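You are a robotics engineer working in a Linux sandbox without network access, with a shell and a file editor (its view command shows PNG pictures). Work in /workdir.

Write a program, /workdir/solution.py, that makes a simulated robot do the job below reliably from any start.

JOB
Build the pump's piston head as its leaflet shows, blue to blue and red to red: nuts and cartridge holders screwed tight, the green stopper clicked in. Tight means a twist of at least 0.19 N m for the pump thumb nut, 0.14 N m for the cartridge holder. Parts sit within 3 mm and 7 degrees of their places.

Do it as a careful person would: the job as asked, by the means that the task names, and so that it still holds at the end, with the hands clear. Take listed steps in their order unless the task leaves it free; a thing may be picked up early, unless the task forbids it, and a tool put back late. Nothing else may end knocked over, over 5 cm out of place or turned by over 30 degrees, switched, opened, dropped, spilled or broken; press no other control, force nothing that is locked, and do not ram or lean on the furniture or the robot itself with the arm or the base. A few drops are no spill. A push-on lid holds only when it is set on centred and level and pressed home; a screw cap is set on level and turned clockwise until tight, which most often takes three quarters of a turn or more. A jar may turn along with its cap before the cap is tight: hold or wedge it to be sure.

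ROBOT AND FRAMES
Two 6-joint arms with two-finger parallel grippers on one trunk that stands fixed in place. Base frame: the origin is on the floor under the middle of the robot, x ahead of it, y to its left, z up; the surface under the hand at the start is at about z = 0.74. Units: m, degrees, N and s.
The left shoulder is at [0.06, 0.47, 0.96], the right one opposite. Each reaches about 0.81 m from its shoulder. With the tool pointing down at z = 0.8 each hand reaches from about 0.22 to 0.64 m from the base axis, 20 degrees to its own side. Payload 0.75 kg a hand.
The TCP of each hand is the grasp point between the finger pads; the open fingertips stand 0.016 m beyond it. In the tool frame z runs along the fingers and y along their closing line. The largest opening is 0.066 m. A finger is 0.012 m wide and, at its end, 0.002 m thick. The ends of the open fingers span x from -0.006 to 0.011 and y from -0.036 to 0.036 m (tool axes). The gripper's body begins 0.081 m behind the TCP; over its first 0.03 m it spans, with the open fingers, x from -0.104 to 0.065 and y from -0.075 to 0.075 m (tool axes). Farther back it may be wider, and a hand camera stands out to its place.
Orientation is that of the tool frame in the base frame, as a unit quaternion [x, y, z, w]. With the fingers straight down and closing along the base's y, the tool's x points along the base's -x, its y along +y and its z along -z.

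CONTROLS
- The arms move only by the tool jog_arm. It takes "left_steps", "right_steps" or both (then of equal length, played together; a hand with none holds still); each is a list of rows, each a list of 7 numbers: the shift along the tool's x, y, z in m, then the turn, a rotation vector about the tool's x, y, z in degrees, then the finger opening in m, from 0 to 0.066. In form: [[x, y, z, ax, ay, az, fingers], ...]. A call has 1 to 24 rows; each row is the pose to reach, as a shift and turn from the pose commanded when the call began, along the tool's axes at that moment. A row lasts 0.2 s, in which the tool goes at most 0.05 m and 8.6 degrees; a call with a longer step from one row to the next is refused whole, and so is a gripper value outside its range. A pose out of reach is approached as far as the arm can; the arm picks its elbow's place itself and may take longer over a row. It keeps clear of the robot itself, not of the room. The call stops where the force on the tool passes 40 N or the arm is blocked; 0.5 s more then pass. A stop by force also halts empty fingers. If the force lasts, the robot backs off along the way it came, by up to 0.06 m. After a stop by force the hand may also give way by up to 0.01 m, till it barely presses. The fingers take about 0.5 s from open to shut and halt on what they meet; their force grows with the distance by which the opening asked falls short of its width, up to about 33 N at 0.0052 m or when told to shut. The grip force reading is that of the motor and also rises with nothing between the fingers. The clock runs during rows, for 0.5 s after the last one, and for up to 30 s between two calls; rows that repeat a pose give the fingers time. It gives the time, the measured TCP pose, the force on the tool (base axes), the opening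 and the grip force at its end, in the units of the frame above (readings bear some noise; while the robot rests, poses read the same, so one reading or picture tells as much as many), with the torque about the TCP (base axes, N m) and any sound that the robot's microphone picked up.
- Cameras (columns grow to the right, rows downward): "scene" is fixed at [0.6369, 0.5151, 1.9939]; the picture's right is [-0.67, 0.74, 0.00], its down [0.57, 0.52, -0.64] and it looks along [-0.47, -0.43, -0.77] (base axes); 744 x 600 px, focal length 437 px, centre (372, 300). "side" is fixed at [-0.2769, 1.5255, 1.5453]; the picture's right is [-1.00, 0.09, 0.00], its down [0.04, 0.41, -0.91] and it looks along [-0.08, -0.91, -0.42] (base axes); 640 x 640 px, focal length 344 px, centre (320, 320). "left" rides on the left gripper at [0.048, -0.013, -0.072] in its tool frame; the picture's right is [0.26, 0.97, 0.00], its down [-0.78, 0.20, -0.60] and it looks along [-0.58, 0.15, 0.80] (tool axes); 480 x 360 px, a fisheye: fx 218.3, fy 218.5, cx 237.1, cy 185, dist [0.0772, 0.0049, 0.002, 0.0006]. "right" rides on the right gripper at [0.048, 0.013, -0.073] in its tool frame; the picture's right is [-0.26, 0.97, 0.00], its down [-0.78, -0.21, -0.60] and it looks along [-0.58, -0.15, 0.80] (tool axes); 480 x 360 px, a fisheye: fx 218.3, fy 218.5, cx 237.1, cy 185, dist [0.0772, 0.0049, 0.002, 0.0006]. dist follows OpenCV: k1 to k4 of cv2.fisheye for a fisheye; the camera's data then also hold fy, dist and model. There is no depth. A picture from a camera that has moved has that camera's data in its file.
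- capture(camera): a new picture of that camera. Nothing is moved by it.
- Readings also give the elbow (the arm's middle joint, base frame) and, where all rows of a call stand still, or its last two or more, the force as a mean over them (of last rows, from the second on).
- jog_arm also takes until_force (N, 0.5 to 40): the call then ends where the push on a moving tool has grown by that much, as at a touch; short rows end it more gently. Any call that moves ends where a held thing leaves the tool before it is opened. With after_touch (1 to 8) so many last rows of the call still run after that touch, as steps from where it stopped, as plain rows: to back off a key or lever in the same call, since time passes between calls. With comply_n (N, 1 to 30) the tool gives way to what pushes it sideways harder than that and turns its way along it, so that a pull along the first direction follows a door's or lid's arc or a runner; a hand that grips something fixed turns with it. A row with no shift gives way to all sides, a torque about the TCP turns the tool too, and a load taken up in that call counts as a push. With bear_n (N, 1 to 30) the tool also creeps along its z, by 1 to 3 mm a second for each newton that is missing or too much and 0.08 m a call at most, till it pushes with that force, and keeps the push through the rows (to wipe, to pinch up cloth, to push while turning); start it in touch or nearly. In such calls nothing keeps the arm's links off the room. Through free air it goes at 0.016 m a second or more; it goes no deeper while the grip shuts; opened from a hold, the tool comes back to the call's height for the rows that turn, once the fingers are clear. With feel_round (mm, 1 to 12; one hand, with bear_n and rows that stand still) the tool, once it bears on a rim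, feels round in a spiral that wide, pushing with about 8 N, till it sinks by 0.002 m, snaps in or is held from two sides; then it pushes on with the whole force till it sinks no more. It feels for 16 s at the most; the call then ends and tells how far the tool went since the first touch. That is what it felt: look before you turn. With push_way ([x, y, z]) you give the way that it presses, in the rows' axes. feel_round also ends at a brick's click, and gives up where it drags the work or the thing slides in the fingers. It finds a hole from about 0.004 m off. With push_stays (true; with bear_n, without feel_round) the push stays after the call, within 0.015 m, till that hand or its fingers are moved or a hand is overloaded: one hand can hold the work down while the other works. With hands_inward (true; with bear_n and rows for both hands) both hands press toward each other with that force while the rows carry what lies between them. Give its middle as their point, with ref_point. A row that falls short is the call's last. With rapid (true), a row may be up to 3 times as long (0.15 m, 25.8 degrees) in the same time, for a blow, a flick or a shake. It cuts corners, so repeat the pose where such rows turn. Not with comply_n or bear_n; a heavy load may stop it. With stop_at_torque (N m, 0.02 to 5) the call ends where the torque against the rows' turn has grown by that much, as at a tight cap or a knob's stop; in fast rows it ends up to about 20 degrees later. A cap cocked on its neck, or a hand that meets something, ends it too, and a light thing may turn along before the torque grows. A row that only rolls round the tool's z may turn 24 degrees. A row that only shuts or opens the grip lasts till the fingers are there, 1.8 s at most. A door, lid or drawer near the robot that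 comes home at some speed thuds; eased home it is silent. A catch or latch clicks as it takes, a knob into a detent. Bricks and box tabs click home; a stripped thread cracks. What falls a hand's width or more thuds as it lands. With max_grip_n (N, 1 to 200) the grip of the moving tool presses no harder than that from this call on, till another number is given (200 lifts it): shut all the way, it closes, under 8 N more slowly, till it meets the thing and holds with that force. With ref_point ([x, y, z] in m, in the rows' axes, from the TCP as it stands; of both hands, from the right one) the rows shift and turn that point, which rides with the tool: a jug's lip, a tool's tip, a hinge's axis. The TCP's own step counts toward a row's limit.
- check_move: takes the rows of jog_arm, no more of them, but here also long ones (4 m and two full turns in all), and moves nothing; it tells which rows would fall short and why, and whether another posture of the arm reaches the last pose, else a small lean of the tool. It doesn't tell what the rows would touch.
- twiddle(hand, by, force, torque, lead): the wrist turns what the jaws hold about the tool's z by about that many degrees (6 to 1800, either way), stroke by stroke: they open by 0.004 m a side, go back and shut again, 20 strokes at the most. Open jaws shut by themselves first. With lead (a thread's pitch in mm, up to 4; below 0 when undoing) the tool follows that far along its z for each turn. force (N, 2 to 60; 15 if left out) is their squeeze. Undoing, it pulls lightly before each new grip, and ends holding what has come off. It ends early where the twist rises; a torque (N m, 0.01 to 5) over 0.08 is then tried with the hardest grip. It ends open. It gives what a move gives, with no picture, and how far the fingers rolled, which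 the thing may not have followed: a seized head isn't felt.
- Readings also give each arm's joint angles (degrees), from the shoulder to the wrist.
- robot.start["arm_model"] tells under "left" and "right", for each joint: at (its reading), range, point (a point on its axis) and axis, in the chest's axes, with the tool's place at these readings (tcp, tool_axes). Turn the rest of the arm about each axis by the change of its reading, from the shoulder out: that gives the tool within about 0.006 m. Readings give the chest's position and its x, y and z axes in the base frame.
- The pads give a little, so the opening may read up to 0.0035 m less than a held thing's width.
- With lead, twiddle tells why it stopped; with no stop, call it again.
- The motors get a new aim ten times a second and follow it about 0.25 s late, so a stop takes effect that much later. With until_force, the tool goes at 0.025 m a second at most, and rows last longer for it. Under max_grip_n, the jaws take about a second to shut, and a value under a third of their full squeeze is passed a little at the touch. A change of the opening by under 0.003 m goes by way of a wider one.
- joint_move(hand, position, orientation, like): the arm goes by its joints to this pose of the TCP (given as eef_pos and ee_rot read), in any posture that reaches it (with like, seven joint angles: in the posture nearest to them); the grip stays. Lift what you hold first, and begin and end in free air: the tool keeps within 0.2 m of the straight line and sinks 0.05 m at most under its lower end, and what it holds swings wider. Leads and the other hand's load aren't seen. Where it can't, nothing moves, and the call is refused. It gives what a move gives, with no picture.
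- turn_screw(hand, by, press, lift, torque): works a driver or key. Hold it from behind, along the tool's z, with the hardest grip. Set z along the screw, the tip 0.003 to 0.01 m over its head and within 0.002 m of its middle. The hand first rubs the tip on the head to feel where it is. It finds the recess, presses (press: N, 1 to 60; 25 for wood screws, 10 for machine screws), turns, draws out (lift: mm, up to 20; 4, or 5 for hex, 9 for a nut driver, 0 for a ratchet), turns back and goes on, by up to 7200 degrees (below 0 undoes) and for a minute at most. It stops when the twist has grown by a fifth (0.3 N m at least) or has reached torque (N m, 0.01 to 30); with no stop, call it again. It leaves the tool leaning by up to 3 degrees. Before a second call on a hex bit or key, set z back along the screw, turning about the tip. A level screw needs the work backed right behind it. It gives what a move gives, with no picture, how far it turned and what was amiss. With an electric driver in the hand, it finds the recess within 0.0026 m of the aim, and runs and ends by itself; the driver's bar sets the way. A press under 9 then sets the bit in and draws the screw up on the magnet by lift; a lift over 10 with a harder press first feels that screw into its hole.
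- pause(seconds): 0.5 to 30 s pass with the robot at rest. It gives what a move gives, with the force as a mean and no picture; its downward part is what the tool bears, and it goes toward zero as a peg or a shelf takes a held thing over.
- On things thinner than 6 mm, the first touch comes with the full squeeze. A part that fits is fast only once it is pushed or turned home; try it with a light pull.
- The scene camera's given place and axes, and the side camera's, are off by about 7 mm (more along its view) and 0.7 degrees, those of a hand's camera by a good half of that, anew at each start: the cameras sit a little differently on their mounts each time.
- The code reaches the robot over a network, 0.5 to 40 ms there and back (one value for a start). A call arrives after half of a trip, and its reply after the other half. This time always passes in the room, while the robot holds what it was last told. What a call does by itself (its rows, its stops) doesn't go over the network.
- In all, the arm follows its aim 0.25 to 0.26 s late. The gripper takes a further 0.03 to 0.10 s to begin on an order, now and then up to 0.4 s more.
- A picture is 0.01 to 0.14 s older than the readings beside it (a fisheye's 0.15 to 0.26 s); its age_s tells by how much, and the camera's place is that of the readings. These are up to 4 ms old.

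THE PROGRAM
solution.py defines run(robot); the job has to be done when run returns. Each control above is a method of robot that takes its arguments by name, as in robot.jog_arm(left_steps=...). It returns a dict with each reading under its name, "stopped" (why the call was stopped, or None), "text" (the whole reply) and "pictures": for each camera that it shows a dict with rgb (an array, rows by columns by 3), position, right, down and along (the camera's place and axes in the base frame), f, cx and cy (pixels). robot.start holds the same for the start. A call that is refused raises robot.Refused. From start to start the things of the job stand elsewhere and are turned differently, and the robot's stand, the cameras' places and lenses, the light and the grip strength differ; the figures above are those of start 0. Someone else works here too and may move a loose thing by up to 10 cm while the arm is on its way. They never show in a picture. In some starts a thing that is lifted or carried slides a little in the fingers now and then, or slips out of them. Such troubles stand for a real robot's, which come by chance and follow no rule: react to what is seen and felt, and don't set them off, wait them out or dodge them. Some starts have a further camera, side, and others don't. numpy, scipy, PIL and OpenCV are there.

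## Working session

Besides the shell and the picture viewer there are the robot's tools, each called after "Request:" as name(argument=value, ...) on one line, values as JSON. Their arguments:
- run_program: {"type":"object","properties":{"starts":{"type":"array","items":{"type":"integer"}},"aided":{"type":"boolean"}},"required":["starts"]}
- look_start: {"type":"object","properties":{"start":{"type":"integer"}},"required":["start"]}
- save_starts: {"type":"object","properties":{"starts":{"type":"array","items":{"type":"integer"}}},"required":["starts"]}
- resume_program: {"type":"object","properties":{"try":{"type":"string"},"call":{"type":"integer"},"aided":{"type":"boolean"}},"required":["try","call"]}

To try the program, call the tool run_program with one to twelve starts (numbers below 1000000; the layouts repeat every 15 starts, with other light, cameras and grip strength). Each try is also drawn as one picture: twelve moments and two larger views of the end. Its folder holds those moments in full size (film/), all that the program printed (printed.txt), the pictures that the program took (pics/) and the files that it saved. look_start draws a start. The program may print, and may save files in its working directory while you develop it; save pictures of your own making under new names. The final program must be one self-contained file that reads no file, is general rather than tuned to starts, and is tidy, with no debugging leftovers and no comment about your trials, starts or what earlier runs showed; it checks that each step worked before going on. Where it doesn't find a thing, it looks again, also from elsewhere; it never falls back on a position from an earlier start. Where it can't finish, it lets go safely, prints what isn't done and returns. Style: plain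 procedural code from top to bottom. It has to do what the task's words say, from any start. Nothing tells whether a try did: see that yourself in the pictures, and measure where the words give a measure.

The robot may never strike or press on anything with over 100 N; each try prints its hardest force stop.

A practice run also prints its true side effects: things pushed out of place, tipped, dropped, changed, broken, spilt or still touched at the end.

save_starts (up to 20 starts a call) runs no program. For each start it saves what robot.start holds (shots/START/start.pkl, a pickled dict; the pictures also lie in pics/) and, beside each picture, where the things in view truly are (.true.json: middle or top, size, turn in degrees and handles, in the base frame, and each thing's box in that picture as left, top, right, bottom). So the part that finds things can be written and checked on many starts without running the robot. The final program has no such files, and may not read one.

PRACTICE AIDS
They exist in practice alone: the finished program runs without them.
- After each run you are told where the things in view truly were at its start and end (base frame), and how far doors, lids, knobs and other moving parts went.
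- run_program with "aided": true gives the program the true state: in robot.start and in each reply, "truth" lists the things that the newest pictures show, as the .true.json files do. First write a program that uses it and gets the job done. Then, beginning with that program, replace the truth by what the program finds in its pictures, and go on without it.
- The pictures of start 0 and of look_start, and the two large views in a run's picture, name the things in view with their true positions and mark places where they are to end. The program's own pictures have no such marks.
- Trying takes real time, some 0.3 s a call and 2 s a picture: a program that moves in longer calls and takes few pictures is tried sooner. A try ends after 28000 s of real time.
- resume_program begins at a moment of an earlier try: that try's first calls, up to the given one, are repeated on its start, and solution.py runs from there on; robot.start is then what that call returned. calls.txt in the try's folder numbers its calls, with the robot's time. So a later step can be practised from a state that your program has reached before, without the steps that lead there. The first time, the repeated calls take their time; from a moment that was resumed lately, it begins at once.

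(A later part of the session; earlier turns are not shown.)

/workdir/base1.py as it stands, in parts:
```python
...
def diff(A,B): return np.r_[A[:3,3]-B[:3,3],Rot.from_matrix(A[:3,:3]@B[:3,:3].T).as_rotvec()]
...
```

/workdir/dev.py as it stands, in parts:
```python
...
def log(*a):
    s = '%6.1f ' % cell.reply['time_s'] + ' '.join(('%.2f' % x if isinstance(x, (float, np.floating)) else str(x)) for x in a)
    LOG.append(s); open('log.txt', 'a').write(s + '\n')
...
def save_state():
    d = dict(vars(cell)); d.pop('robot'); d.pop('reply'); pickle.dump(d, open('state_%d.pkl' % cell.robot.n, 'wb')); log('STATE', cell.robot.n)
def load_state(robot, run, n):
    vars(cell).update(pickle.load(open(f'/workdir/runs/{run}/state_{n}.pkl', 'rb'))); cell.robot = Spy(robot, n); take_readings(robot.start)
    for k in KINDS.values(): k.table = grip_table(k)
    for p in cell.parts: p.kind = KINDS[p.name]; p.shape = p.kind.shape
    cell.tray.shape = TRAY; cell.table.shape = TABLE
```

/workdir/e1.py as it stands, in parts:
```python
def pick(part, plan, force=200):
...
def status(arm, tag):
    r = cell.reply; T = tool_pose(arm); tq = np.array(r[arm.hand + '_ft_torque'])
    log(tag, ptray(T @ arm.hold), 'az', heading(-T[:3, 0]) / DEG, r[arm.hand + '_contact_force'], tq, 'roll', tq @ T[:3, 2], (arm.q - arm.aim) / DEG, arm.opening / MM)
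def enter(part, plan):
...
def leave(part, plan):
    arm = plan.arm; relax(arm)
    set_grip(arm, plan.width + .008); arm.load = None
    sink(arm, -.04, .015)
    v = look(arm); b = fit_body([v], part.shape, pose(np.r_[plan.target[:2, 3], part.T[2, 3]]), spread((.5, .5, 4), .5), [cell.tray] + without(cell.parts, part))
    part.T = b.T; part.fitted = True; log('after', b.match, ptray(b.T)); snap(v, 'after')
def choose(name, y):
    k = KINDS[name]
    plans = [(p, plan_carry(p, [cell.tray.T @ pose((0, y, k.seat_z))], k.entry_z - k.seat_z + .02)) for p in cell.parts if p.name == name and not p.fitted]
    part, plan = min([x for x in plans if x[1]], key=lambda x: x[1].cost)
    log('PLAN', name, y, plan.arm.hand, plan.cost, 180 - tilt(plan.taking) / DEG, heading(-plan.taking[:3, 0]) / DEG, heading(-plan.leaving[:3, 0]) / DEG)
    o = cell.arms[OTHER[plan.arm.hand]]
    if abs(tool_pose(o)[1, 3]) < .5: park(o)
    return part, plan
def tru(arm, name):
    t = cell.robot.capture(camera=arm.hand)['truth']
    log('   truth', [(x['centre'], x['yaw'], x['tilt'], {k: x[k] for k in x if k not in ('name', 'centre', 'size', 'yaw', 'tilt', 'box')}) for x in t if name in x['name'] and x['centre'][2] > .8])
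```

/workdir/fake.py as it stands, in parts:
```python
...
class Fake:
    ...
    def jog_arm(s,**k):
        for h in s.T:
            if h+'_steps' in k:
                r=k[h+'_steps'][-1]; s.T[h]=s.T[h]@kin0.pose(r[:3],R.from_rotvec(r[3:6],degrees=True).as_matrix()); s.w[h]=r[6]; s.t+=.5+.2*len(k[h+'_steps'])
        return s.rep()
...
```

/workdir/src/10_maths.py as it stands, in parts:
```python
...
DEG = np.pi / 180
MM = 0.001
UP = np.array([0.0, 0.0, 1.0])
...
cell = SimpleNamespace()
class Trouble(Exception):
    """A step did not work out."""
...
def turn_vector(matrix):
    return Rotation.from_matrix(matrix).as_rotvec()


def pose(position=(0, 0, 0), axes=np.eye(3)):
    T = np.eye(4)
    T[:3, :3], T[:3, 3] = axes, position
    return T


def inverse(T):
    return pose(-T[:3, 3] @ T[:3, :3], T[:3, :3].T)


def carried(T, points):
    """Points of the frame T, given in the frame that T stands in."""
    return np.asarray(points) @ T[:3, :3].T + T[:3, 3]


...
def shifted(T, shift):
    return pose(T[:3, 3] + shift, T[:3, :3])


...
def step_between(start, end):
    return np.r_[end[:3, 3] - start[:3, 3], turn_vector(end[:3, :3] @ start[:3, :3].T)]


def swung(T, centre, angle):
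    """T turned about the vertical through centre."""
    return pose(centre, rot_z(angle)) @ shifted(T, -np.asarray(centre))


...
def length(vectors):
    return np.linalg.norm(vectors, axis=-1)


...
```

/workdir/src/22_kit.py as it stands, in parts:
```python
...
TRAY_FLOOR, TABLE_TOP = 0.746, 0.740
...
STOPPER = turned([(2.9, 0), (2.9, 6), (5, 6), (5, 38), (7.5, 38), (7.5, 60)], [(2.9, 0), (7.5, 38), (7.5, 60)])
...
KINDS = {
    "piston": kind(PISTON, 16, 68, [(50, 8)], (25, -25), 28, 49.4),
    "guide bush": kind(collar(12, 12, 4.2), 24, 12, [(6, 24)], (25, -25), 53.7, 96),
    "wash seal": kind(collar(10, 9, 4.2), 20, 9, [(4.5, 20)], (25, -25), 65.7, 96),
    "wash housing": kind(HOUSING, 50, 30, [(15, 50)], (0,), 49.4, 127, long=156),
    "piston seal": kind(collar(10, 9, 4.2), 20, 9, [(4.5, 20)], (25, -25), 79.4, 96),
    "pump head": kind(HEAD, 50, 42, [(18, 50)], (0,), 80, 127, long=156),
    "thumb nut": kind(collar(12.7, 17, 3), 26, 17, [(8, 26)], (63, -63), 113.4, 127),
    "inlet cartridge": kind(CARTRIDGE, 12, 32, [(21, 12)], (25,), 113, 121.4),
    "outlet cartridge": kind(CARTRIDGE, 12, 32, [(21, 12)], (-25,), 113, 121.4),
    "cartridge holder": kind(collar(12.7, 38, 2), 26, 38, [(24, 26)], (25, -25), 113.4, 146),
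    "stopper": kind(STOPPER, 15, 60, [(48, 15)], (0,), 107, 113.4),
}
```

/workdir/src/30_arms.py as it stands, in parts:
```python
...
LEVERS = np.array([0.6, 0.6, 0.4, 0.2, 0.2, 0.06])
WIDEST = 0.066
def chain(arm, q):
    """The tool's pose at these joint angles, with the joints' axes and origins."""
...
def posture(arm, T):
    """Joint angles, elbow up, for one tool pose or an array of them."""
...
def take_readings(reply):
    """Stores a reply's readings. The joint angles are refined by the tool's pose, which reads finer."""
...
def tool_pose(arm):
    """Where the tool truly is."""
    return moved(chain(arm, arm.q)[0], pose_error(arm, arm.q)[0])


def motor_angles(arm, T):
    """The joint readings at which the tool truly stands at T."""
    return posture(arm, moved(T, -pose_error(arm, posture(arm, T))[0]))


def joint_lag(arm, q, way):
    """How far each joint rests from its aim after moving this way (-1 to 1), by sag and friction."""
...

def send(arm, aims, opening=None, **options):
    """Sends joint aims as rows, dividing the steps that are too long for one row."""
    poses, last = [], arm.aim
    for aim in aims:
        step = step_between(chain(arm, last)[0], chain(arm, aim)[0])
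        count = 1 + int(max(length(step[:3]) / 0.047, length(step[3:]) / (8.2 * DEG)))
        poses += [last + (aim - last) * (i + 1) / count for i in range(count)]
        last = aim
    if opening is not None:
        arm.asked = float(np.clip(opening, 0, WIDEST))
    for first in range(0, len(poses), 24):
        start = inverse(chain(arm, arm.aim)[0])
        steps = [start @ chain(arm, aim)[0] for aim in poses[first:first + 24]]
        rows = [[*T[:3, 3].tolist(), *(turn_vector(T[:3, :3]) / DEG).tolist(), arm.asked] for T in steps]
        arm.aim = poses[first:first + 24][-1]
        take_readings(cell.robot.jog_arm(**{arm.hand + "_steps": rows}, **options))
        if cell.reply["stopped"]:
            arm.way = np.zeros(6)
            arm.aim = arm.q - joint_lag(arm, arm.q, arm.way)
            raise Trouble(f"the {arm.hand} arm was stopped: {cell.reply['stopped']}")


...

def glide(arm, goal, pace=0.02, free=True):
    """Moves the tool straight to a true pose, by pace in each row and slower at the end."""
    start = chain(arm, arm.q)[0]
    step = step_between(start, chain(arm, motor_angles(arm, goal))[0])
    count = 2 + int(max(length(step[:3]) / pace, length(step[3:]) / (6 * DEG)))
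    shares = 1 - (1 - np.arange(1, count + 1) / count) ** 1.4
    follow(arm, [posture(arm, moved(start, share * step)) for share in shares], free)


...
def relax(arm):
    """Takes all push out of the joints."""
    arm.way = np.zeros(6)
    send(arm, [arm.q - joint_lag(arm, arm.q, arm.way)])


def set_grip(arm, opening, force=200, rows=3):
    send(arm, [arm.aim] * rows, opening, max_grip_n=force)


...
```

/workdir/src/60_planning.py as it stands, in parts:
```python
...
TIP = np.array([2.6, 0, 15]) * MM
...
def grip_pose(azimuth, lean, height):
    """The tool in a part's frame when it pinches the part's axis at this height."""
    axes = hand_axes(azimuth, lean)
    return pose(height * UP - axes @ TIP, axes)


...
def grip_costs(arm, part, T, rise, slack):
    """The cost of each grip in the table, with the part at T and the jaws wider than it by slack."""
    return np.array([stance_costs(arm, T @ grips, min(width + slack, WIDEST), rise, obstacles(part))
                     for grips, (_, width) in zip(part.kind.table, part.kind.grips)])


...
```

```bash
cd /workdir && python3 - <<'E'
s=open('src/30_arms.py').read()
a=s.index('def send('); b=s.index('def glide')
s=s[:a]+'''def send(arm, aims, openings=None, **options):
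    """Sends joint aims as rows, dividing the steps that are too long for one row."""
    rows, last = [], arm.aim
    stride = 3 if options.get("rapid") else 1
    for aim, opening in zip(aims, np.broadcast_to(arm.asked if openings is None else openings, len(aims))):
        step = step_between(chain(arm, last)[0], chain(arm, aim)[0])
        count = 1 + int(max(length(step[:3]) / 0.047, length(step[3:]) / (8.2 * DEG)) / stride)
        rows += [(last + (aim - last) * (i + 1) / count, float(np.clip(opening, 0, WIDEST))) for i in range(count)]
        last = aim
    for first in range(0, len(rows), 24):
        start, steps = inverse(chain(arm, arm.aim)[0]), []
        for arm.aim, arm.asked in rows[first:first + 24]:
            T = start @ chain(arm, arm.aim)[0]
            steps.append([*T[:3, 3].tolist(), *(turn_vector(T[:3, :3]) / DEG).tolist(), arm.asked])
        take_readings(cell.robot.jog_arm(**{arm.hand + "_steps": steps}, **options))
        if cell.reply["stopped"]:
            arm.way = np.zeros(6)
            arm.aim = arm.q - joint_lag(arm, arm.q, arm.way)
            raise Trouble(f"the {arm.hand} arm was stopped: {cell.reply['stopped']}")


def leading_aims(arm, start, postures):
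    """Aims that lead the joints from start through these postures, ahead of their friction."""
    aims = []
    for last, q in zip([start, *postures], postures):
        arm.way = np.clip(arm.way + (q - last) * LEVERS / (0.4 * MM), -1, 1)
        aims.append(q - joint_lag(arm, q, arm.way))
    return aims


def follow(arm, postures, free=True):
    """Takes the arm through these postures. Where a move in free air ends tells more of the joints' lags."""
    run = (postures[-1] - [arm.q, *postures][-2]) * LEVERS
    aims = leading_aims(arm, arm.q, postures)
    send(arm, aims + aims[-1:])
    if free:
        miss = np.clip(arm.q - postures[-1], -0.4 * DEG, 0.4 * DEG) * (np.abs(run) > 0.8 * MM)
        arm.lags += 0.25 * miss * np.array([arm.way < 0, arm.way > 0])


'''+s[b:]
open('src/30_arms.py','w').write(s)
s=open('src/22_kit.py').read()
s=s.replace("[(8, 26)], (63, -63), 113.4, 127)","[(9, 26)], (63, -63), 114, 127)").replace("113, 121.4","100, 122").replace("107, 113.4","90, 114")
open('src/22_kit.py','w').write(s)
E
cat >> e1.py <<'E'
def best_stroke(arm, part, T):
    costs = grip_costs(arm, part, T, .005, .014)[0]; best = (0,)
    for li, row in enumerate(costs):
        ok = np.r_[False, row < 4, False]; e = np.flatnonzero(np.diff(ok))
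        for a, b in zip(e[::2], e[1::2]):
            sc = (b - 1 - a) * 10 - li * 5 * 1.0
            if sc > best[0]: best = (sc, li * 5 * DEG, (-180 + 10 * (b - 1)) * DEG, (-180 + 10 * a) * DEG)
    return best[1:]
def screw(part, plan, n, force, pace=20):
    arm = plan.arm; k = part.kind; c = plan.target[:3, 3]; h = k.grips[0, 0]
    T0 = tool_pose(arm); z = (T0 @ arm.hold)[2, 3]
    follow(arm, [motor_angles(arm, shifted(swung(T0, c, -i * DEG), -.005 * UP)) for i in (5, 10, 15, 20, 25, 30)], free=False); status(arm, ' first')
    lean, a0, a1 = best_stroke(arm, part, plan.target); log('stroke', lean / DEG, a0 / DEG, a1 / DEG)
    relax(arm); set_grip(arm, .04, force, 1)
    P = pose((*c[:2], z)); glide(arm, P @ grip_pose(a1, lean, h)); arm.hold = inverse(grip_pose(0, lean, h))
    m = 2 + int((a0 - a1) / (pace * DEG))
    for i in range(n):
        P = pose((*c[:2], max(z - i * .0003, z - .004)))
        qs = [motor_angles(arm, P @ grip_pose(a, lean, h)) for a in np.linspace(a0, a1, m)]
        rest = arm.q - joint_lag(arm, arm.q, np.zeros(6)); arm.way = np.zeros(6)
        back = leading_aims(arm, qs[-1], qs[-2::-1]); fwd = leading_aims(arm, qs[0], qs[1:])
        send(arm, [rest] * 2 + back + back[-1:] * 2 + fwd + fwd[-1:], [.038] * (len(back) + 3) + [.018] * (len(fwd) + 2), rapid=True, max_grip_n=force)
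        status(arm, 'cycle %d %.0f' % (i, cell.reply[arm.hand + '_grasp_force']))
        tq = np.array(cell.reply[arm.hand + '_ft_torque']) @ tool_pose(arm)[:3, 2]
        if i % 4 == 0 or tq < -.13: tru(arm, part.name)
        if tq < -.16: break
    relax(arm); set_grip(arm, .04, 200, 1); a = (a0 + a1) / 2 - 5 * DEG
    glide(arm, P @ grip_pose(a, lean, h)); set_grip(arm, 0, 200, 2); tru(arm, part.name); T0 = chain(arm, arm.q)[0]; last = arm.q; cc = carried(T0, TIP)
    for i in range(1, 12):
        q = posture(arm, swung(T0, cc, -i * 2 * DEG)); send(arm, leading_aims(arm, last, [q]) * 3); last = q; status(arm, 'tight')
        if np.array(cell.reply[arm.hand + '_ft_torque']) @ tool_pose(arm)[:3, 2] < -.42: break
    log(cell.reply['text'].replace('\n', ' | ')); tru(arm, part.name)
E
cat > e2.py <<'E'
def run(robot):
    load_state(robot, '007_start0', 270)
    cell.parts.append(SimpleNamespace(name='stopper', kind=KINDS['stopper'], shape=STOPPER, fitted=False, T=pose((.587, -.084, .746))))
    try:
        log('clock', time.time() % 10000)
        part, plan = choose('thumb nut', .063); arm = plan.arm
        pick(part, plan); enter(part, plan); screw(part, plan, 22, 12); leave(part, plan); save_state()
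        log('clock', time.time() % 10000)
        part, plan = choose('inlet cartridge', .025); arm = plan.arm
        pick(part, plan); enter(part, plan); leave(part, plan); tru(arm, 'cartridge'); save_state()
        KINDS['cartridge holder'].entry_z = part.T[2, 3] + .032 - TRAY_FLOOR
        part, plan = choose('cartridge holder', .025); arm = plan.arm
        pick(part, plan); enter(part, plan); tru(arm, 'holder'); screw(part, plan, 22, 12); leave(part, plan); save_state()
        log('clock', time.time() % 10000)
        part, plan = choose('stopper', 0); arm = plan.arm
        pick(part, plan); enter(part, plan); tru(arm, 'stopper'); leave(part, plan); tru(arm, 'stopper'); save_state()
    except Exception: log(traceback.format_exc()); log(cell.reply['text'])
E
python3 build.py dev.py cheat.py e1.py e2.py; python3 fake.py 0; grep -A12 -E "Trace" /tmp/fake/log.txt; grep -E "PLAN|stroke" /tmp/fake/log.txt; (sleep 60; top -b -n 1 | head -15 > /tmp/top.txt) > /dev/null 2>&1 &
```

```text
1050 lines
   0.0 PLAN thumb nut 0.06 left 0.71 15.00 -10.00 -40.00
  75.5 stroke 20.00 20.00 -110.00
 215.4 PLAN inlet cartridge 0.03 right 5.48 30.00 100.00 50.00
 300.8 PLAN cartridge holder 0.03 right 4.77 60.00 -70.00 30.00
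 438.7 stroke 35.00 90.00 20.00
 585.2 PLAN stopper 0 right 0.91 30.00 60.00 50.00
```

Request:
resume_program(try="007_start0", call=270, aided=true)

```text
start 0: the program ran to its end; ended at 717 s after 192 calls; force stops 0; side effects: none; picture: runs/011_start0/film.png
truly, at the start (base frame, m): pump piston middle [0.44, 0.3, 0.78], turned -90.0 degrees; guide bush middle [0.261, 0.045, 0.746], turned -16.0 degrees; wash seal middle [0.455, 0.216, 0.75], turned 18.0 degrees; piston seal middle [0.394, 0.378, 0.744], turned -123.0 degrees; pump piston middle [0.44, 0.25, 0.78], turned -90.0 degrees; guide bush middle [0.265, -0.129, 0.746], turned -71.0 degrees; wash seal middle [0.488, 0.273, 0.75], turned -80.0 degrees; piston seal middle [0.311, 0.186, 0.75], turned 64.0 degrees; wash housing middle [0.54, 0.225, 0.761], turned -90.0 degrees; pump head middle [0.54, -0.225, 0.767], turned -90.0 degrees; inlet check cartridge middle [0.342, -0.278, 0.762], turned -88.0 degrees; outlet check cartridge middle [0.335, -0.313, 0.762], turned 106.0 degrees; pump thumb nut middle [0.398, 0.227, 0.754], turned -95.0 degrees; cartridge holder middle [0.41, -0.06, 0.765], turned 156.0 degrees; pump thumb nut middle [0.405, -0.296, 0.754], turned 26.0 degrees; cartridge holder middle [0.325, -0.232, 0.765], turned -51.0 degrees
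truly, at the end (base frame, m): wash housing middle [0.506, 0.0, 0.811], turned -90.0 degrees; pump head middle [0.505, 0.001, 0.847], turned -90.0 degrees; outlet check cartridge middle [0.335, -0.313, 0.762], turned 106.0 degrees; pump thumb nut middle [0.505, 0.063, 0.868], turned 166.0 degrees; cartridge holder middle [0.505, 0.026, 0.879], turned 166.0 degrees; pump thumb nut middle [0.405, -0.296, 0.754], turned 26.0 degrees; cartridge holder middle [0.325, -0.232, 0.765], turned -51.0 degrees; purge stopper middle [0.505, 0.001, 0.882], turned 75.0 degrees; pump drive block middle [0.505, 0.0, 0.809], turned -90.0 degrees; pump kit tray middle [0.455, 0.0, 0.752], turned -90.0 degrees; piston head leaflet middle [0.752, -0.084, 0.873], turned -93.0 degrees
```

```bash
cd /workdir; head -10 /tmp/top.txt; cut -c1-260 runs/011*/log.txt | tr -s ' ' | grep -v -E "steer|down|near \[" | sed -E 's/\[[^]]*\] ([0-9.]+)$/\1/'
```

```text
top - 23:26:20 up  1:15,  0 users,  load average: 0.10, 0.05, 0.01
Tasks: 83 total, 1 running, 82 sleep, 0 d-sleep, 0 stopped, 0 zombie
%Cpu(s):  2.4 us,  0.0 sy,  0.0 ni, 97.6 id,  0.0 wa,  0.0 hi,  0.0 si,  0.0 st 
MiB Mem :   3984.7 total,   3413.1 free,    417.7 used,    375.5 buff/cache     
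MiB Swap:      0.0 total,      0.0 free,      0.0 used.   3567.0 avail Mem 

  PID USER      PR  NI    VIRT    RES    SHR S  %CPU  %MEM     TIME+ COMMAND
 2394 agent     20   0  475100  95740  52496 S   5.0   2.3   0:00.84 python3.13
    1 root      10 -10   66000  14008  10128 S   0.0   0.3   0:15.23 process_a+
    2 root      20   0       0      0      0 S   0.0   0.0   0:00.00 kthreadd
 306.8 clock 1952.20
 306.8 PLAN thumb nut 0.06 left 0.71 15.00 -10.00 -40.00
 314.4 hover 0.84 185.90 [ 1.17 2.79 -1.31 -0.32 0.82 0.69] part 0.90 111.04 [-0.21 -0.14 -0.15 0. 0.02 0. ]
 319.2 grip 24.60 32.70 [-0.32 0.16 -2.75 0.05 0.16 -0.04]
 323.3 above cam 0.80 661.40 [ 0.46 1.41 -0.27 -0.82 1.36 -0.49] held 0.56 63.79 dhold [-4.1 0.82 3.61 -1.65 -5.99 0.02] at [ 2.67 62.04 146.16 -4.93 2.03]
 329.4 near cam 0.80 614.35 [ 0.09 1.31 -0.06 -0.86 1.34 -0.59] held 0.56 64.66 dhold [-1.54 0.18 2.91 0.9 1.39 -0.02] at [ 1.74 61.94 121.93 2.09 -0.39]
 330.4 press [ 0.57 63. 124.29 0.56 0.17] az -39.87 [0.0, 0.7, 10.0] [ 0.09 -0.02 0.06] roll -0.05 24.60
 331.3 press [ 0.48 63. 124.29 0.57 0.16] az -39.87 [0.0, 0.7, 7.9] [0.11 0. 0.05] roll -0.04 24.60
 332.2 press [ 0.55 62.88 124.29 0.61 0.24] az -39.83 [0.0, 0.5, 8.8] [0.12 0.01 0.03] roll -0.02 24.60
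 333.2 press [ 0.39 62.93 124.41 0.74 0.32] az -40.15 [-10.6, 10.5, 2.4] [-0.19 -0.3 -0.01] roll 0.03 24.60
 334.5 sunk [ 1.47 62.15 123.71 0.16 0.86] az -40.07 [8.9, -7.4, 18.5] [ 0.15 0.27 -0.01] roll -0.01 24.60
 334.5 in cam 0.79 616.55 [-0.21 1.31 0.13 -0.85 1.42 -0.63] held 0.60 68.48 dhold [-2.13 0.21 3.54 1.18 0.65 -0.03] at [ 2.94 60.46 121.06 1.55 1.26]
 336.5 first [ 2.14 59.87 122.06 0.15 1.02] az -69.84 [-5.1, 4.1, 1.8] [ 0.05 -0.02 0.01] roll -0.01 24.60
 336.5 stroke 20.00 20.00 -110.00
 345.9 cycle 0 9 [ 2.06 64.94 121.73 -0.14 -0.21] az -109.56 [-14.7, 10.2, 0.5] [-0.03 -0.29 0.13] roll -0.03 23.80
 345.9 truth [([0.505, 0.063, 0.874], 91.0, 0, {'foot_top_z': [0.866, 0.883]})]
 351.2 cycle 1 10 [ 1.11 62.52 120.62 -0.27 0.18] az -109.88 [-14.2, 9.0, 0.5] [-0.06 -0.3 0.1 ] roll 0.01 23.50
 356.6 cycle 2 9 [ 1.14 62.65 120.52 -0.28 0.27] az -109.89 [-14.8, 8.9, 0.6] [-0.14 -0.34 0.11] roll 0.02 23.50
 362.1 cycle 3 10 [ 1.3 63.19 119.45 -0.06 -0.25] az -109.72 [-15.1, 10.5, 0.7] [-0.12 -0.36 0.14] roll -0.00 23.50
 367.4 cycle 4 10 [ 1.07 62.89 119.6 -0.29 -0. ] az -109.54 [-13.3, 7.6, -0.7] [-0.09 -0.35 0.09] roll 0.04 23.50
 367.4 truth [([0.505, 0.063, 0.873], -86.0, 0, {'foot_top_z': [0.864, 0.881]})]
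 372.8 cycle 5 10 [ 1.42 63.52 120.91 -0.23 0.15] az -109.77 [-15.0, 8.9, -0.6] [-0.13 -0.37 0.13] roll 0.01 23.50
 378.1 cycle 6 10 [ 1.85 64.72 119.35 -0.11 -0.15] az -109.62 [-14.8, 9.9, -0.1] [-0.08 -0.31 0.15] roll -0.03 23.80
 383.5 cycle 7 10 [ 1.23 62.82 117.42 -0.08 -0.34] az -109.49 [-14.7, 10.7, 1.2] [-0.13 -0.33 0.12] roll 0.01 24.40
 389.4 cycle 8 10 [ 1.23 63.01 119.32 -0.25 0.15] az -109.73 [-13.9, 9.0, -0.8] [-0.06 -0.24 0.09] roll -0.00 24.60
 389.4 truth [([0.505, 0.063, 0.871], 102.0, 0, {'foot_top_z': [0.863, 0.88]})]
 394.6 cycle 9 10 [ 1.25 62.5 118.45 -0.16 -0.09] az -109.74 [-16.1, 10.3, 0.5] [-0.1 -0.27 0.13] roll -0.02 25.10
 399.7 cycle 10 10 [ 1.33 63.16 118.84 -0.05 -0.03] az -109.50 [-15.0, 10.9, -0.6] [-0.08 -0.27 0.11] roll -0.01 25.30
 405.1 cycle 11 10 [ 1.19 63.32 118.51 -0.35 0.09] az -109.79 [-13.7, 8.6, 0.0] [-0.1 -0.27 0.15] roll -0.04 25.30
 410.9 cycle 12 10 [ 2.25 64.52 116.44 0.06 -0.18] az -109.76 [6.1, -3.0, 6.8] [ 0.17 0.2 -0.1 ] roll 0.01 24.20
 410.9 truth [([0.505, 0.063, 0.87], -49.0, 0, {'foot_top_z': [0.861, 0.878]})]
 416.2 cycle 13 10 [ 1.71 64.37 116.29 -0.22 -0.25] az -109.67 [-10.7, 7.3, 0.7] [ 0.03 -0.19 0.08] roll -0.02 23.50
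 421.6 cycle 14 10 [ 1.17 62.96 116.53 0.06 -0.25] az -109.93 [-18.4, 11.7, -0.1] [-0.13 -0.3 0.13] roll -0.01 23.50
 427.1 cycle 15 9 [ 0.65 62.25 117. -0.24 0.04] az -109.54 [-13.9, 9.4, 0.1] [-0.1 -0.34 0.15] roll -0.02 23.50
 433.2 cycle 16 9 [ 4.36 72.09 117.38 0.2 -0.79] az -108.93 [1.6, 2.4, 4.1] [ 0.29 0.15 -0.01] roll -0.07 23.10
 433.2 truth [([0.505, 0.063, 0.868], -177.0, 0, {'foot_top_z': [0.86, 0.877]})]
 439.1 cycle 17 11 [ 1.79 63.74 118.52 -0.24 0.1 ] az -109.97 [-16.8, 12.4, 0.1] [-0.06 -0.32 0.07] roll 0.04 23.50
 445.2 cycle 18 13 [ 2.1 64.69 118.02 -0.17 0.16] az -109.87 [-6.2, 4.7, -0.3] [-0.03 -0.03 0.01] roll 0.00 24.20
 451.1 cycle 19 10 [ 3.62 68.9 116.29 0.03 -0.55] az -109.37 [-8.8, 8.1, -1.1] [ 0.1 -0.13 0.07] roll -0.04 23.50
 456.8 cycle 20 12 [ 3.75 68.1 117.24 0.01 -0.5 ] az -109.54 [-17.1, 13.8, 0.0] [-0.08 -0.28 0.1 ] roll 0.00 23.80
 456.8 truth [([0.505, 0.063, 0.868], 166.0, 0, {'foot_top_z': [0.86, 0.877]})]
 462.7 cycle 21 11 [ 1.68 64.37 118.15 0.17 -0.2 ] az -109.56 [-16.7, 12.2, 0.0] [-0.13 -0.24 0.17] roll -0.07 25.10
 468.4 truth [([0.505, 0.063, 0.868], 166.0, 0, {'foot_top_z': [0.86, 0.877]})]
 469.5 tight [ 0.36 62.71 128.43 -0.59 0.59] az -52.19 [1.8, -1.9, -1.0] [-0.03 -0.1 0. ] roll 0.02 0.00
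 470.7 tight [ -0.1 62.16 128.57 -0.63 0.75] az -54.03 [-7.8, 6.4, 1.3] [-0.01 -0.13 -0.01] roll 0.04 0.00
 471.8 tight [ -0.83 63.47 126.89 -0.33 0.48] az -56.10 [-11.3, 9.6, -1.6] [-0.08 -0.17 0. ] roll 0.03 0.00
 472.9 tight [ -0.25 63.09 127.14 -0.47 0.73] az -58.35 [-11.9, 10.3, -1.4] [-0.13 -0.2 0.01] roll 0.03 0.00
 474.1 tight [ -0.07 63.03 127.42 -0.41 0.71] az -60.09 [-12.2, 10.2, -1.2] [-0.1 -0.19 0.02] roll 0.02 0.00
 475.2 tight [ 0.38 62.81 127.66 -0.38 0.78] az -62.36 [-13.0, 9.3, -0.4] [-0.1 -0.18 0.02] roll 0.02 0.00
 476.3 tight [ 0.71 62.21 128.1 -0.66 1.09] az -64.17 [-10.7, 8.0, -0.7] [-0.1 -0.16 0.06] roll -0.02 0.00
 477.4 tight [ 1.29 62.73 126.13 -0.58 1.01] az -66.31 [-12.9, 8.9, -1.0] [-0.08 -0.21 0.05] roll 0.01 0.00
 478.6 tight [ 1.64 62.81 126.36 -0.52 0.99] az -68.19 [-13.4, 10.3, -1.8] [-0.09 -0.21 0.04] roll 0.02 0.00
 479.7 tight [ 1.51 62.06 126.72 -0.72 1.35] az -70.42 [-11.6, 8.8, -0.7] [-0.06 -0.22 0.02] roll 0.05 0.00
 480.8 tight [ 0.7 62.12 126.08 -0.73 1.35] az -72.54 [-12.5, 9.6, -2.5] [-0.06 -0.18 0.03] roll 0.03 0.00
 480.8 time_s: 480.8 | left_eef_pos: [0.5035, 0.0639, 0.896] | left_ee_rot: [0.58, 0.794, -0.094, 0.154] | left_contact_force: [-12.5, 9.6, -2.5] | left_mean force: [-12.51, 9.69, -1.24] | left_ft_torque: [-0.06, -0.18, 0.03] | left_grip_width: 0.0 | left_gras
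 480.8 truth [([0.505, 0.063, 0.868], 166.0, 0, {'foot_top_z': [0.86, 0.877]})]
 484.4 after 0.88 [ -0.12 62.91 114.27 -0.05 -0.05]
 484.4 STATE 346
 484.4 clock 2377.39
 484.4 PLAN inlet cartridge 0.03 right 5.48 30.00 100.00 50.00
 493.1 hover 0.83 252.59 [ 3.32 -1.84 1.84 1.55 -1.34 -0.06] part 0.58 62.23 [ 0.02 -0.54 -0.01 -0. -0.04 0. ]
 496.9 grip 10.60 33.00 [ 0.23 1.1 -0.89 -0.16 0.65 -0.11]
 502.2 above cam 0.74 410.75 [ 2.96 -3.5 2.47 0.8 0.28 1.79] held 0.71 50.76 dhold [-1.99 0.3 0.6 0.64 -1.19 -0.03] at [ 2.31 26.83 145.12 -0.67 -0.61]
 507.6 near cam 0.73 482.23 [ 2.74 -3.51 1.32 0.79 0.41 1.68] held 0.61 37.97 dhold [ 3.41 0.64 -0.86 -0.97 8. 0.02] at [ -2.98 23.02 120.32 6.09 5.92]
 508.6 press [ 0.38 24.79 117.73 0.33 0.54] az 49.40 [-3.9, -5.5, 2.7] [-0.08 0.04 -0.03] roll 0.02 10.60
 510.3 sunk [ 0.98 26.02 106.16 -0.03 0.2 ] az 49.33 [0.2, -0.7, 16.6] [-0.48 0.36 0.01] roll -0.01 10.60
 510.3 in cam 0.67 471.19 [ 2.4 -3.87 0.99 0.79 0.4 1.56] held 0.62 19.80 dhold [ 3.1 -0.04 -0.62 0.59 7.42 -0.02] at [ -1.33 23.24 104.82 4.37 6.15]
 513.8 after 0.46 [ 0.25 24.79 102.24 0.09 -0.08]
 513.8 truth [([0.505, 0.026, 0.866], -138.0, 0, {'foot_top_z': [0.85, 0.882]})]
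 513.8 STATE 369
 513.8 PLAN cartridge holder 0.03 left 0.48 25.00 -60.00 -50.00
 525.0 hover 0.71 329.03 [ 2.06 2.12 0.04 -0.49 1.18 -0.01] part 0.70 105.94 [-0.88 1.15 0.08 -0. -0.02 -0. ]
 528.9 grip 24.90 32.90 [ 0.04 -0.19 -1.26 0.47 -0.05 0. ]
 533.0 above cam 0.81 658.69 [ 1.25 1.24 -0.06 -0.68 1.19 -0.42] held 0.75 104.74 dhold [-0.56 0.07 0.23 0.3 1.25 -0.02] at [ -1.89 25.34 156.59 1.33 -1. ]
 535.5 near cam 0.78 634.47 [ 1.8 1.04 1.96 -0.95 1.03 -0.41] held 0.79 113.40 dhold [-0.09 0.02 0.95 0.25 0.8 -0.01] at [ 0.81 23.87 138.44 0.82 -0.25]
 536.5 press [ -0.51 25.75 127.72 0.87 -0.48] az -49.94 [-4.1, 2.9, 0.5] [0.01 0.08 0.03] roll -0.05 24.90
 538.1 sunk [ 1. 24.52 120.33 0.59 -0.08] az -49.66 [-1.4, 1.4, 17.9] [0.21 0.39 0. ] roll -0.07 24.90
 538.1 in cam 0.77 652.92 [ 0.97 1.29 0.87 -0.62 1.18 -0.28] held 0.80 114.54 dhold [ 0.21 0.01 0.64 0.17 1.36 -0.01] at [ -0.05 24.8 118.45 1.76 -1.45]
 538.1 truth [([0.505, 0.026, 0.883], 166.0, 0, {'foot_top_z': [0.864, 0.903]})]
 540.1 first [ 0.39 25.55 117.64 0.42 -0.31] az -79.43 [-16.8, 14.5, 0.9] [ 0. -0.05 0.08] roll -0.05 24.90
 540.1 stroke 40.00 20.00 -110.00
 550.1 cycle 0 10 [ 2.01 28.08 115.99 -0.27 -0.37] az -109.75 [-16.7, 10.8, 0.1] [ 0.01 -0.28 0.18] roll 0.03 25.10
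 550.1 truth [([0.505, 0.026, 0.883], 17.0, 0, {'foot_top_z': [0.864, 0.902]})]
 556.2 cycle 1 10 [ 0.68 24.97 117.41 -0.08 -0.06] az -109.91 [-17.3, 8.9, 0.1] [-0.01 -0.31 0.2 ] roll 0.04 25.30
 561.7 cycle 2 10 [ 1.02 26.07 113.75 0.02 -0.68] az -109.51 [-17.3, 9.1, -4.1] [-0.06 -0.31 0.2 ] roll 0.04 25.30
 567.8 cycle 3 10 [ 0.88 25.4 116.02 -0.12 -0.1 ] az -109.97 [-17.5, 10.1, 0.6] [-0.2 -0.2 0.19] roll 0.02 25.30
 573.3 cycle 4 10 [ 1.11 26.12 114.32 -0.07 -0.15] az -109.64 [-17.0, 10.5, -0.6] [ 0.01 -0.26 0.2 ] roll 0.00 25.30
 573.3 truth [([0.505, 0.026, 0.881], -137.0, 0, {'foot_top_z': [0.862, 0.9]})]
 579.1 cycle 5 10 [ 1.5 27.49 114.37 -0.18 -0.43] az -109.44 [-10.4, 6.5, -0.2] [ 0.11 -0.14 0.2 ] roll -0.09 25.10
 584.6 cycle 6 9 [ 1.26 27.34 111.95 -0.01 -0.61] az -109.39 [-15.7, 9.5, -4.4] [ 0.02 -0.3 0.14] roll 0.07 25.30
 590.1 cycle 7 10 [ 1.07 26.2 113.9 -0.07 -0.25] az -109.88 [-17.2, 10.5, 0.2] [ 0.06 -0.22 0.14] roll 0.01 25.30
 595.7 cycle 8 10 [ 0.36 24. 114.75 0. 0.05] az -109.49 [-17.3, 10.6, -0.4] [-0.01 -0.18 0.2 ] roll -0.04 25.30
 595.7 truth [([0.505, 0.026, 0.879], 166.0, 0, {'foot_top_z': [0.86, 0.898]})]
 601.6 cycle 9 10 [ 0.81 25.34 115.16 -0.03 0.14] az -109.49 [-14.8, 7.8, -0.1] [ 0.02 -0.19 0.21] roll -0.05 25.30
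 607.1 cycle 10 10 [ 0.92 25.35 115.14 -0.07 -0.04] az -109.50 [-16.5, 8.6, 0.2] [ 0. -0.21 0.21] roll -0.03 25.30
 612.7 cycle 11 10 [ 0.84 25.34 114.25 -0.01 0.01] az -109.49 [-15.2, 7.9, -0.2] [ 0.02 -0.23 0.26] roll -0.06 25.30
 618.2 cycle 12 10 [ 0.28 23.69 114.64 -0.15 -0.08] az -109.34 [-15.3, 10.3, 0.6] [ 0.03 -0.1 0.16] roll -0.07 25.30
 618.2 truth [([0.505, 0.026, 0.879], 166.0, 0, {'foot_top_z': [0.86, 0.898]})]
 623.7 cycle 13 10 [ 0.29 23.67 114.33 -0.13 -0.09] az -109.35 [-15.6, 7.6, -0.3] [ 0. -0.15 0.21] roll -0.07 25.30
 629.4 cycle 14 10 [ 0.74 25.31 113.14 0. -0.09] az -109.50 [-11.6, 7.0, 0.7] [-0.02 -0.11 0.21] roll -0.09 25.30
 635.0 cycle 15 10 [ 0.52 24.33 113.41 -0.01 -0.16] az -109.78 [-17.7, 10.4, 1.6] [-0.01 -0.16 0.21] roll -0.06 25.30
 640.6 cycle 16 11 [ 0.15 23. 113.25 -0.02 0.08] az -109.73 [-17.7, 8.2, -0.2] [ 0.03 -0.24 0.17] roll 0.01 25.50
 640.6 truth [([0.505, 0.026, 0.879], 166.0, 0, {'foot_top_z': [0.86, 0.898]})]
 646.2 cycle 17 10 [ 0.76 25.27 113.14 -0.07 -0.08] az -109.30 [-15.6, 8.8, 0.4] [-0.03 -0.17 0.18] roll -0.03 25.30
 651.7 cycle 18 10 [ 0.56 24.35 113.53 -0.05 -0.14] az -109.62 [-16.7, 9.9, -0.7] [-0.04 -0.14 0.23] roll -0.08 25.30
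 657.2 cycle 19 11 [ 1.06 26.02 113.61 -0.15 -0.15] az -109.54 [-16.2, 9.4, 0.1] [-0.04 -0.16 0.21] roll -0.06 25.30
 662.8 cycle 20 10 [ 0.56 24.84 113.32 -0.02 -0.16] az -109.70 [-16.1, 9.6, 0.5] [-0.01 -0.24 0.21] roll -0.01 25.50
 662.8 truth [([0.505, 0.026, 0.879], 166.0, 0, {'foot_top_z': [0.86, 0.898]})]
 668.3 cycle 21 10 [ 0.45 24.48 113.54 -0.01 -0.08] az -109.66 [-17.4, 9.0, -0.6] [ 0.01 -0.21 0.19] roll -0.02 25.30
 674.0 truth [([0.505, 0.026, 0.879], 166.0, 0, {'foot_top_z': [0.86, 0.898]})]
 675.2 tight [ -1.28 24.33 116.68 0.3 0.51] az -51.08 [-10.0, 7.6, 1.0] [ 0.03 -0.36 0.43] roll -0.13 24.90
 676.4 tight [ -1.48 24.89 116.48 0.5 0.41] az -53.09 [-9.9, 7.2, 2.3] [ 0.4 -0.12 0.48] roll -0.15 24.60
 677.5 tight [ -0.96 24.32 116.22 0.32 0.82] az -55.23 [-12.1, 9.3, 0.7] [ 0. -0.25 0.33] roll -0.12 24.60
 678.6 tight [ -0.84 23.8 116.26 0.54 0.73] az -57.13 [-10.0, 7.5, 1.7] [ 0.07 -0.11 0.32] roll -0.16 24.90
 679.8 tight [ -0.57 23.59 116.5 0.3 1.08] az -58.89 [-8.2, 6.0, -0.6] [-0.02 -0.23 0.39] roll -0.17 24.90
 680.9 tight [ -0.41 24.06 116.05 0.11 0.81] az -61.73 [-6.2, 4.4, 1.4] [ 0.13 -0.16 0.22] roll -0.04 24.90
 682.0 tight [ -0.22 24.1 116.15 -0.11 0.73] az -64.35 [-11.0, 9.0, 0.4] [-0.07 -0.28 0.3 ] roll -0.08 24.60
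 683.2 tight [ -0.42 23.7 116.1 0.01 1.03] az -65.42 [-11.7, 8.8, 0.4] [-0.01 -0.22 0.28] roll -0.08 24.90
 684.3 tight [ -0.52 23.62 115.89 0.36 1.17] az -67.41 [-12.1, 8.4, 0.0] [-0.17 -0.06 0.28] roll -0.21 24.60
 685.4 tight [ -0.85 24.06 115.95 0.46 1.05] az -69.14 [-12.0, 9.2, 0.4] [ 0.05 -0.26 0.46] roll -0.18 24.60
 686.6 tight [ -0.87 24.42 115.89 0.49 0.95] az -71.00 [-12.1, 9.7, 0.9] [ 0.05 -0.27 0.46] roll -0.17 24.60
 686.6 time_s: 686.6 | left_eef_pos: [0.5004, 0.0314, 0.8978] | left_ee_rot: [0.549, 0.763, -0.196, 0.279] | left_contact_force: [-12.1, 9.7, 0.9] | left_mean force: [-12.52, 9.71, -0.08] | left_ft_torque: [0.05, -0.27, 0.46] | left_grip_width: 0.0246 | left_g
 686.6 truth [([0.505, 0.026, 0.879], 166.0, 0, {'foot_top_z': [0.86, 0.898]})]
 690.4 after 0.65 [ 0.08 25.31 113.91 0.45 -1.17]
 690.4 STATE 439
 690.4 clock 2722.47
 690.4 PLAN stopper 0 right 1.06 30.00 60.00 70.00
 698.4 hover 0.71 354.91 [ 2.93 -3.21 1.02 1.36 -0.33 1.49] part 0.49 71.93 [-1.92 -0.98 -0.24 -0.01 -0.01 -0. ]
 703.2 grip 13.20 32.60 [-0.26 -0.48 -2.18 -0.57 0.23 -0.01]
 706.7 above cam 0.75 452.01 [ 2.24 -2.97 1.8 1.47 -0.16 1.84] held 0.57 67.01 dhold [-0.49 0.16 1.71 -0.42 2.83 0.03] at [ -1.15 0.54 134.3 1.47 2.77]
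 710.1 near cam 0.73 479.93 [ 2.73 -3.39 2.12 1.34 -0.33 1.45] held 0.68 81.75 dhold [ 1.87 0.47 -0.16 -0.64 3.12 0.05] at [ -0.55 -1.62 114.47 2.02 2.99]
 711.1 press [ -0.9 -0.77 109.72 1.03 0.39] az 69.22 [-1.4, -1.9, 1.6] [-0.04 0. 0.04] roll -0.04 13.20
 711.1 TEXT 455 jog_arm heard: snap
 712.9 sunk [ 0.94 2.79 104.78 0.44 -0.84] az 69.00 [-2.0, -3.4, 19.5] [-0.23 0.33 0.08] roll 0.06 13.20
 712.9 in cam 0.70 439.27 [ 2.7 -3.94 2.4 1.25 -0.28 1.32] held 0.78 81.94 dhold [ 3.69 0.22 -1.91 -0.39 5.78 0.04] at [ -0.97 -1.85 105. 2.9 4.5 ]
 712.9 truth [([0.506, 0.001, 0.882], 75.0, 1, {'foot_top_z': [0.852, 0.912]})]
 716.5 after 0.59 [ 0.08 0.46 103.87 0.16 0.09]
 716.5 truth [([0.505, 0.001, 0.882], 75.0, 0, {'foot_top_z': [0.852, 0.912]})]
 716.5 STATE 462
```

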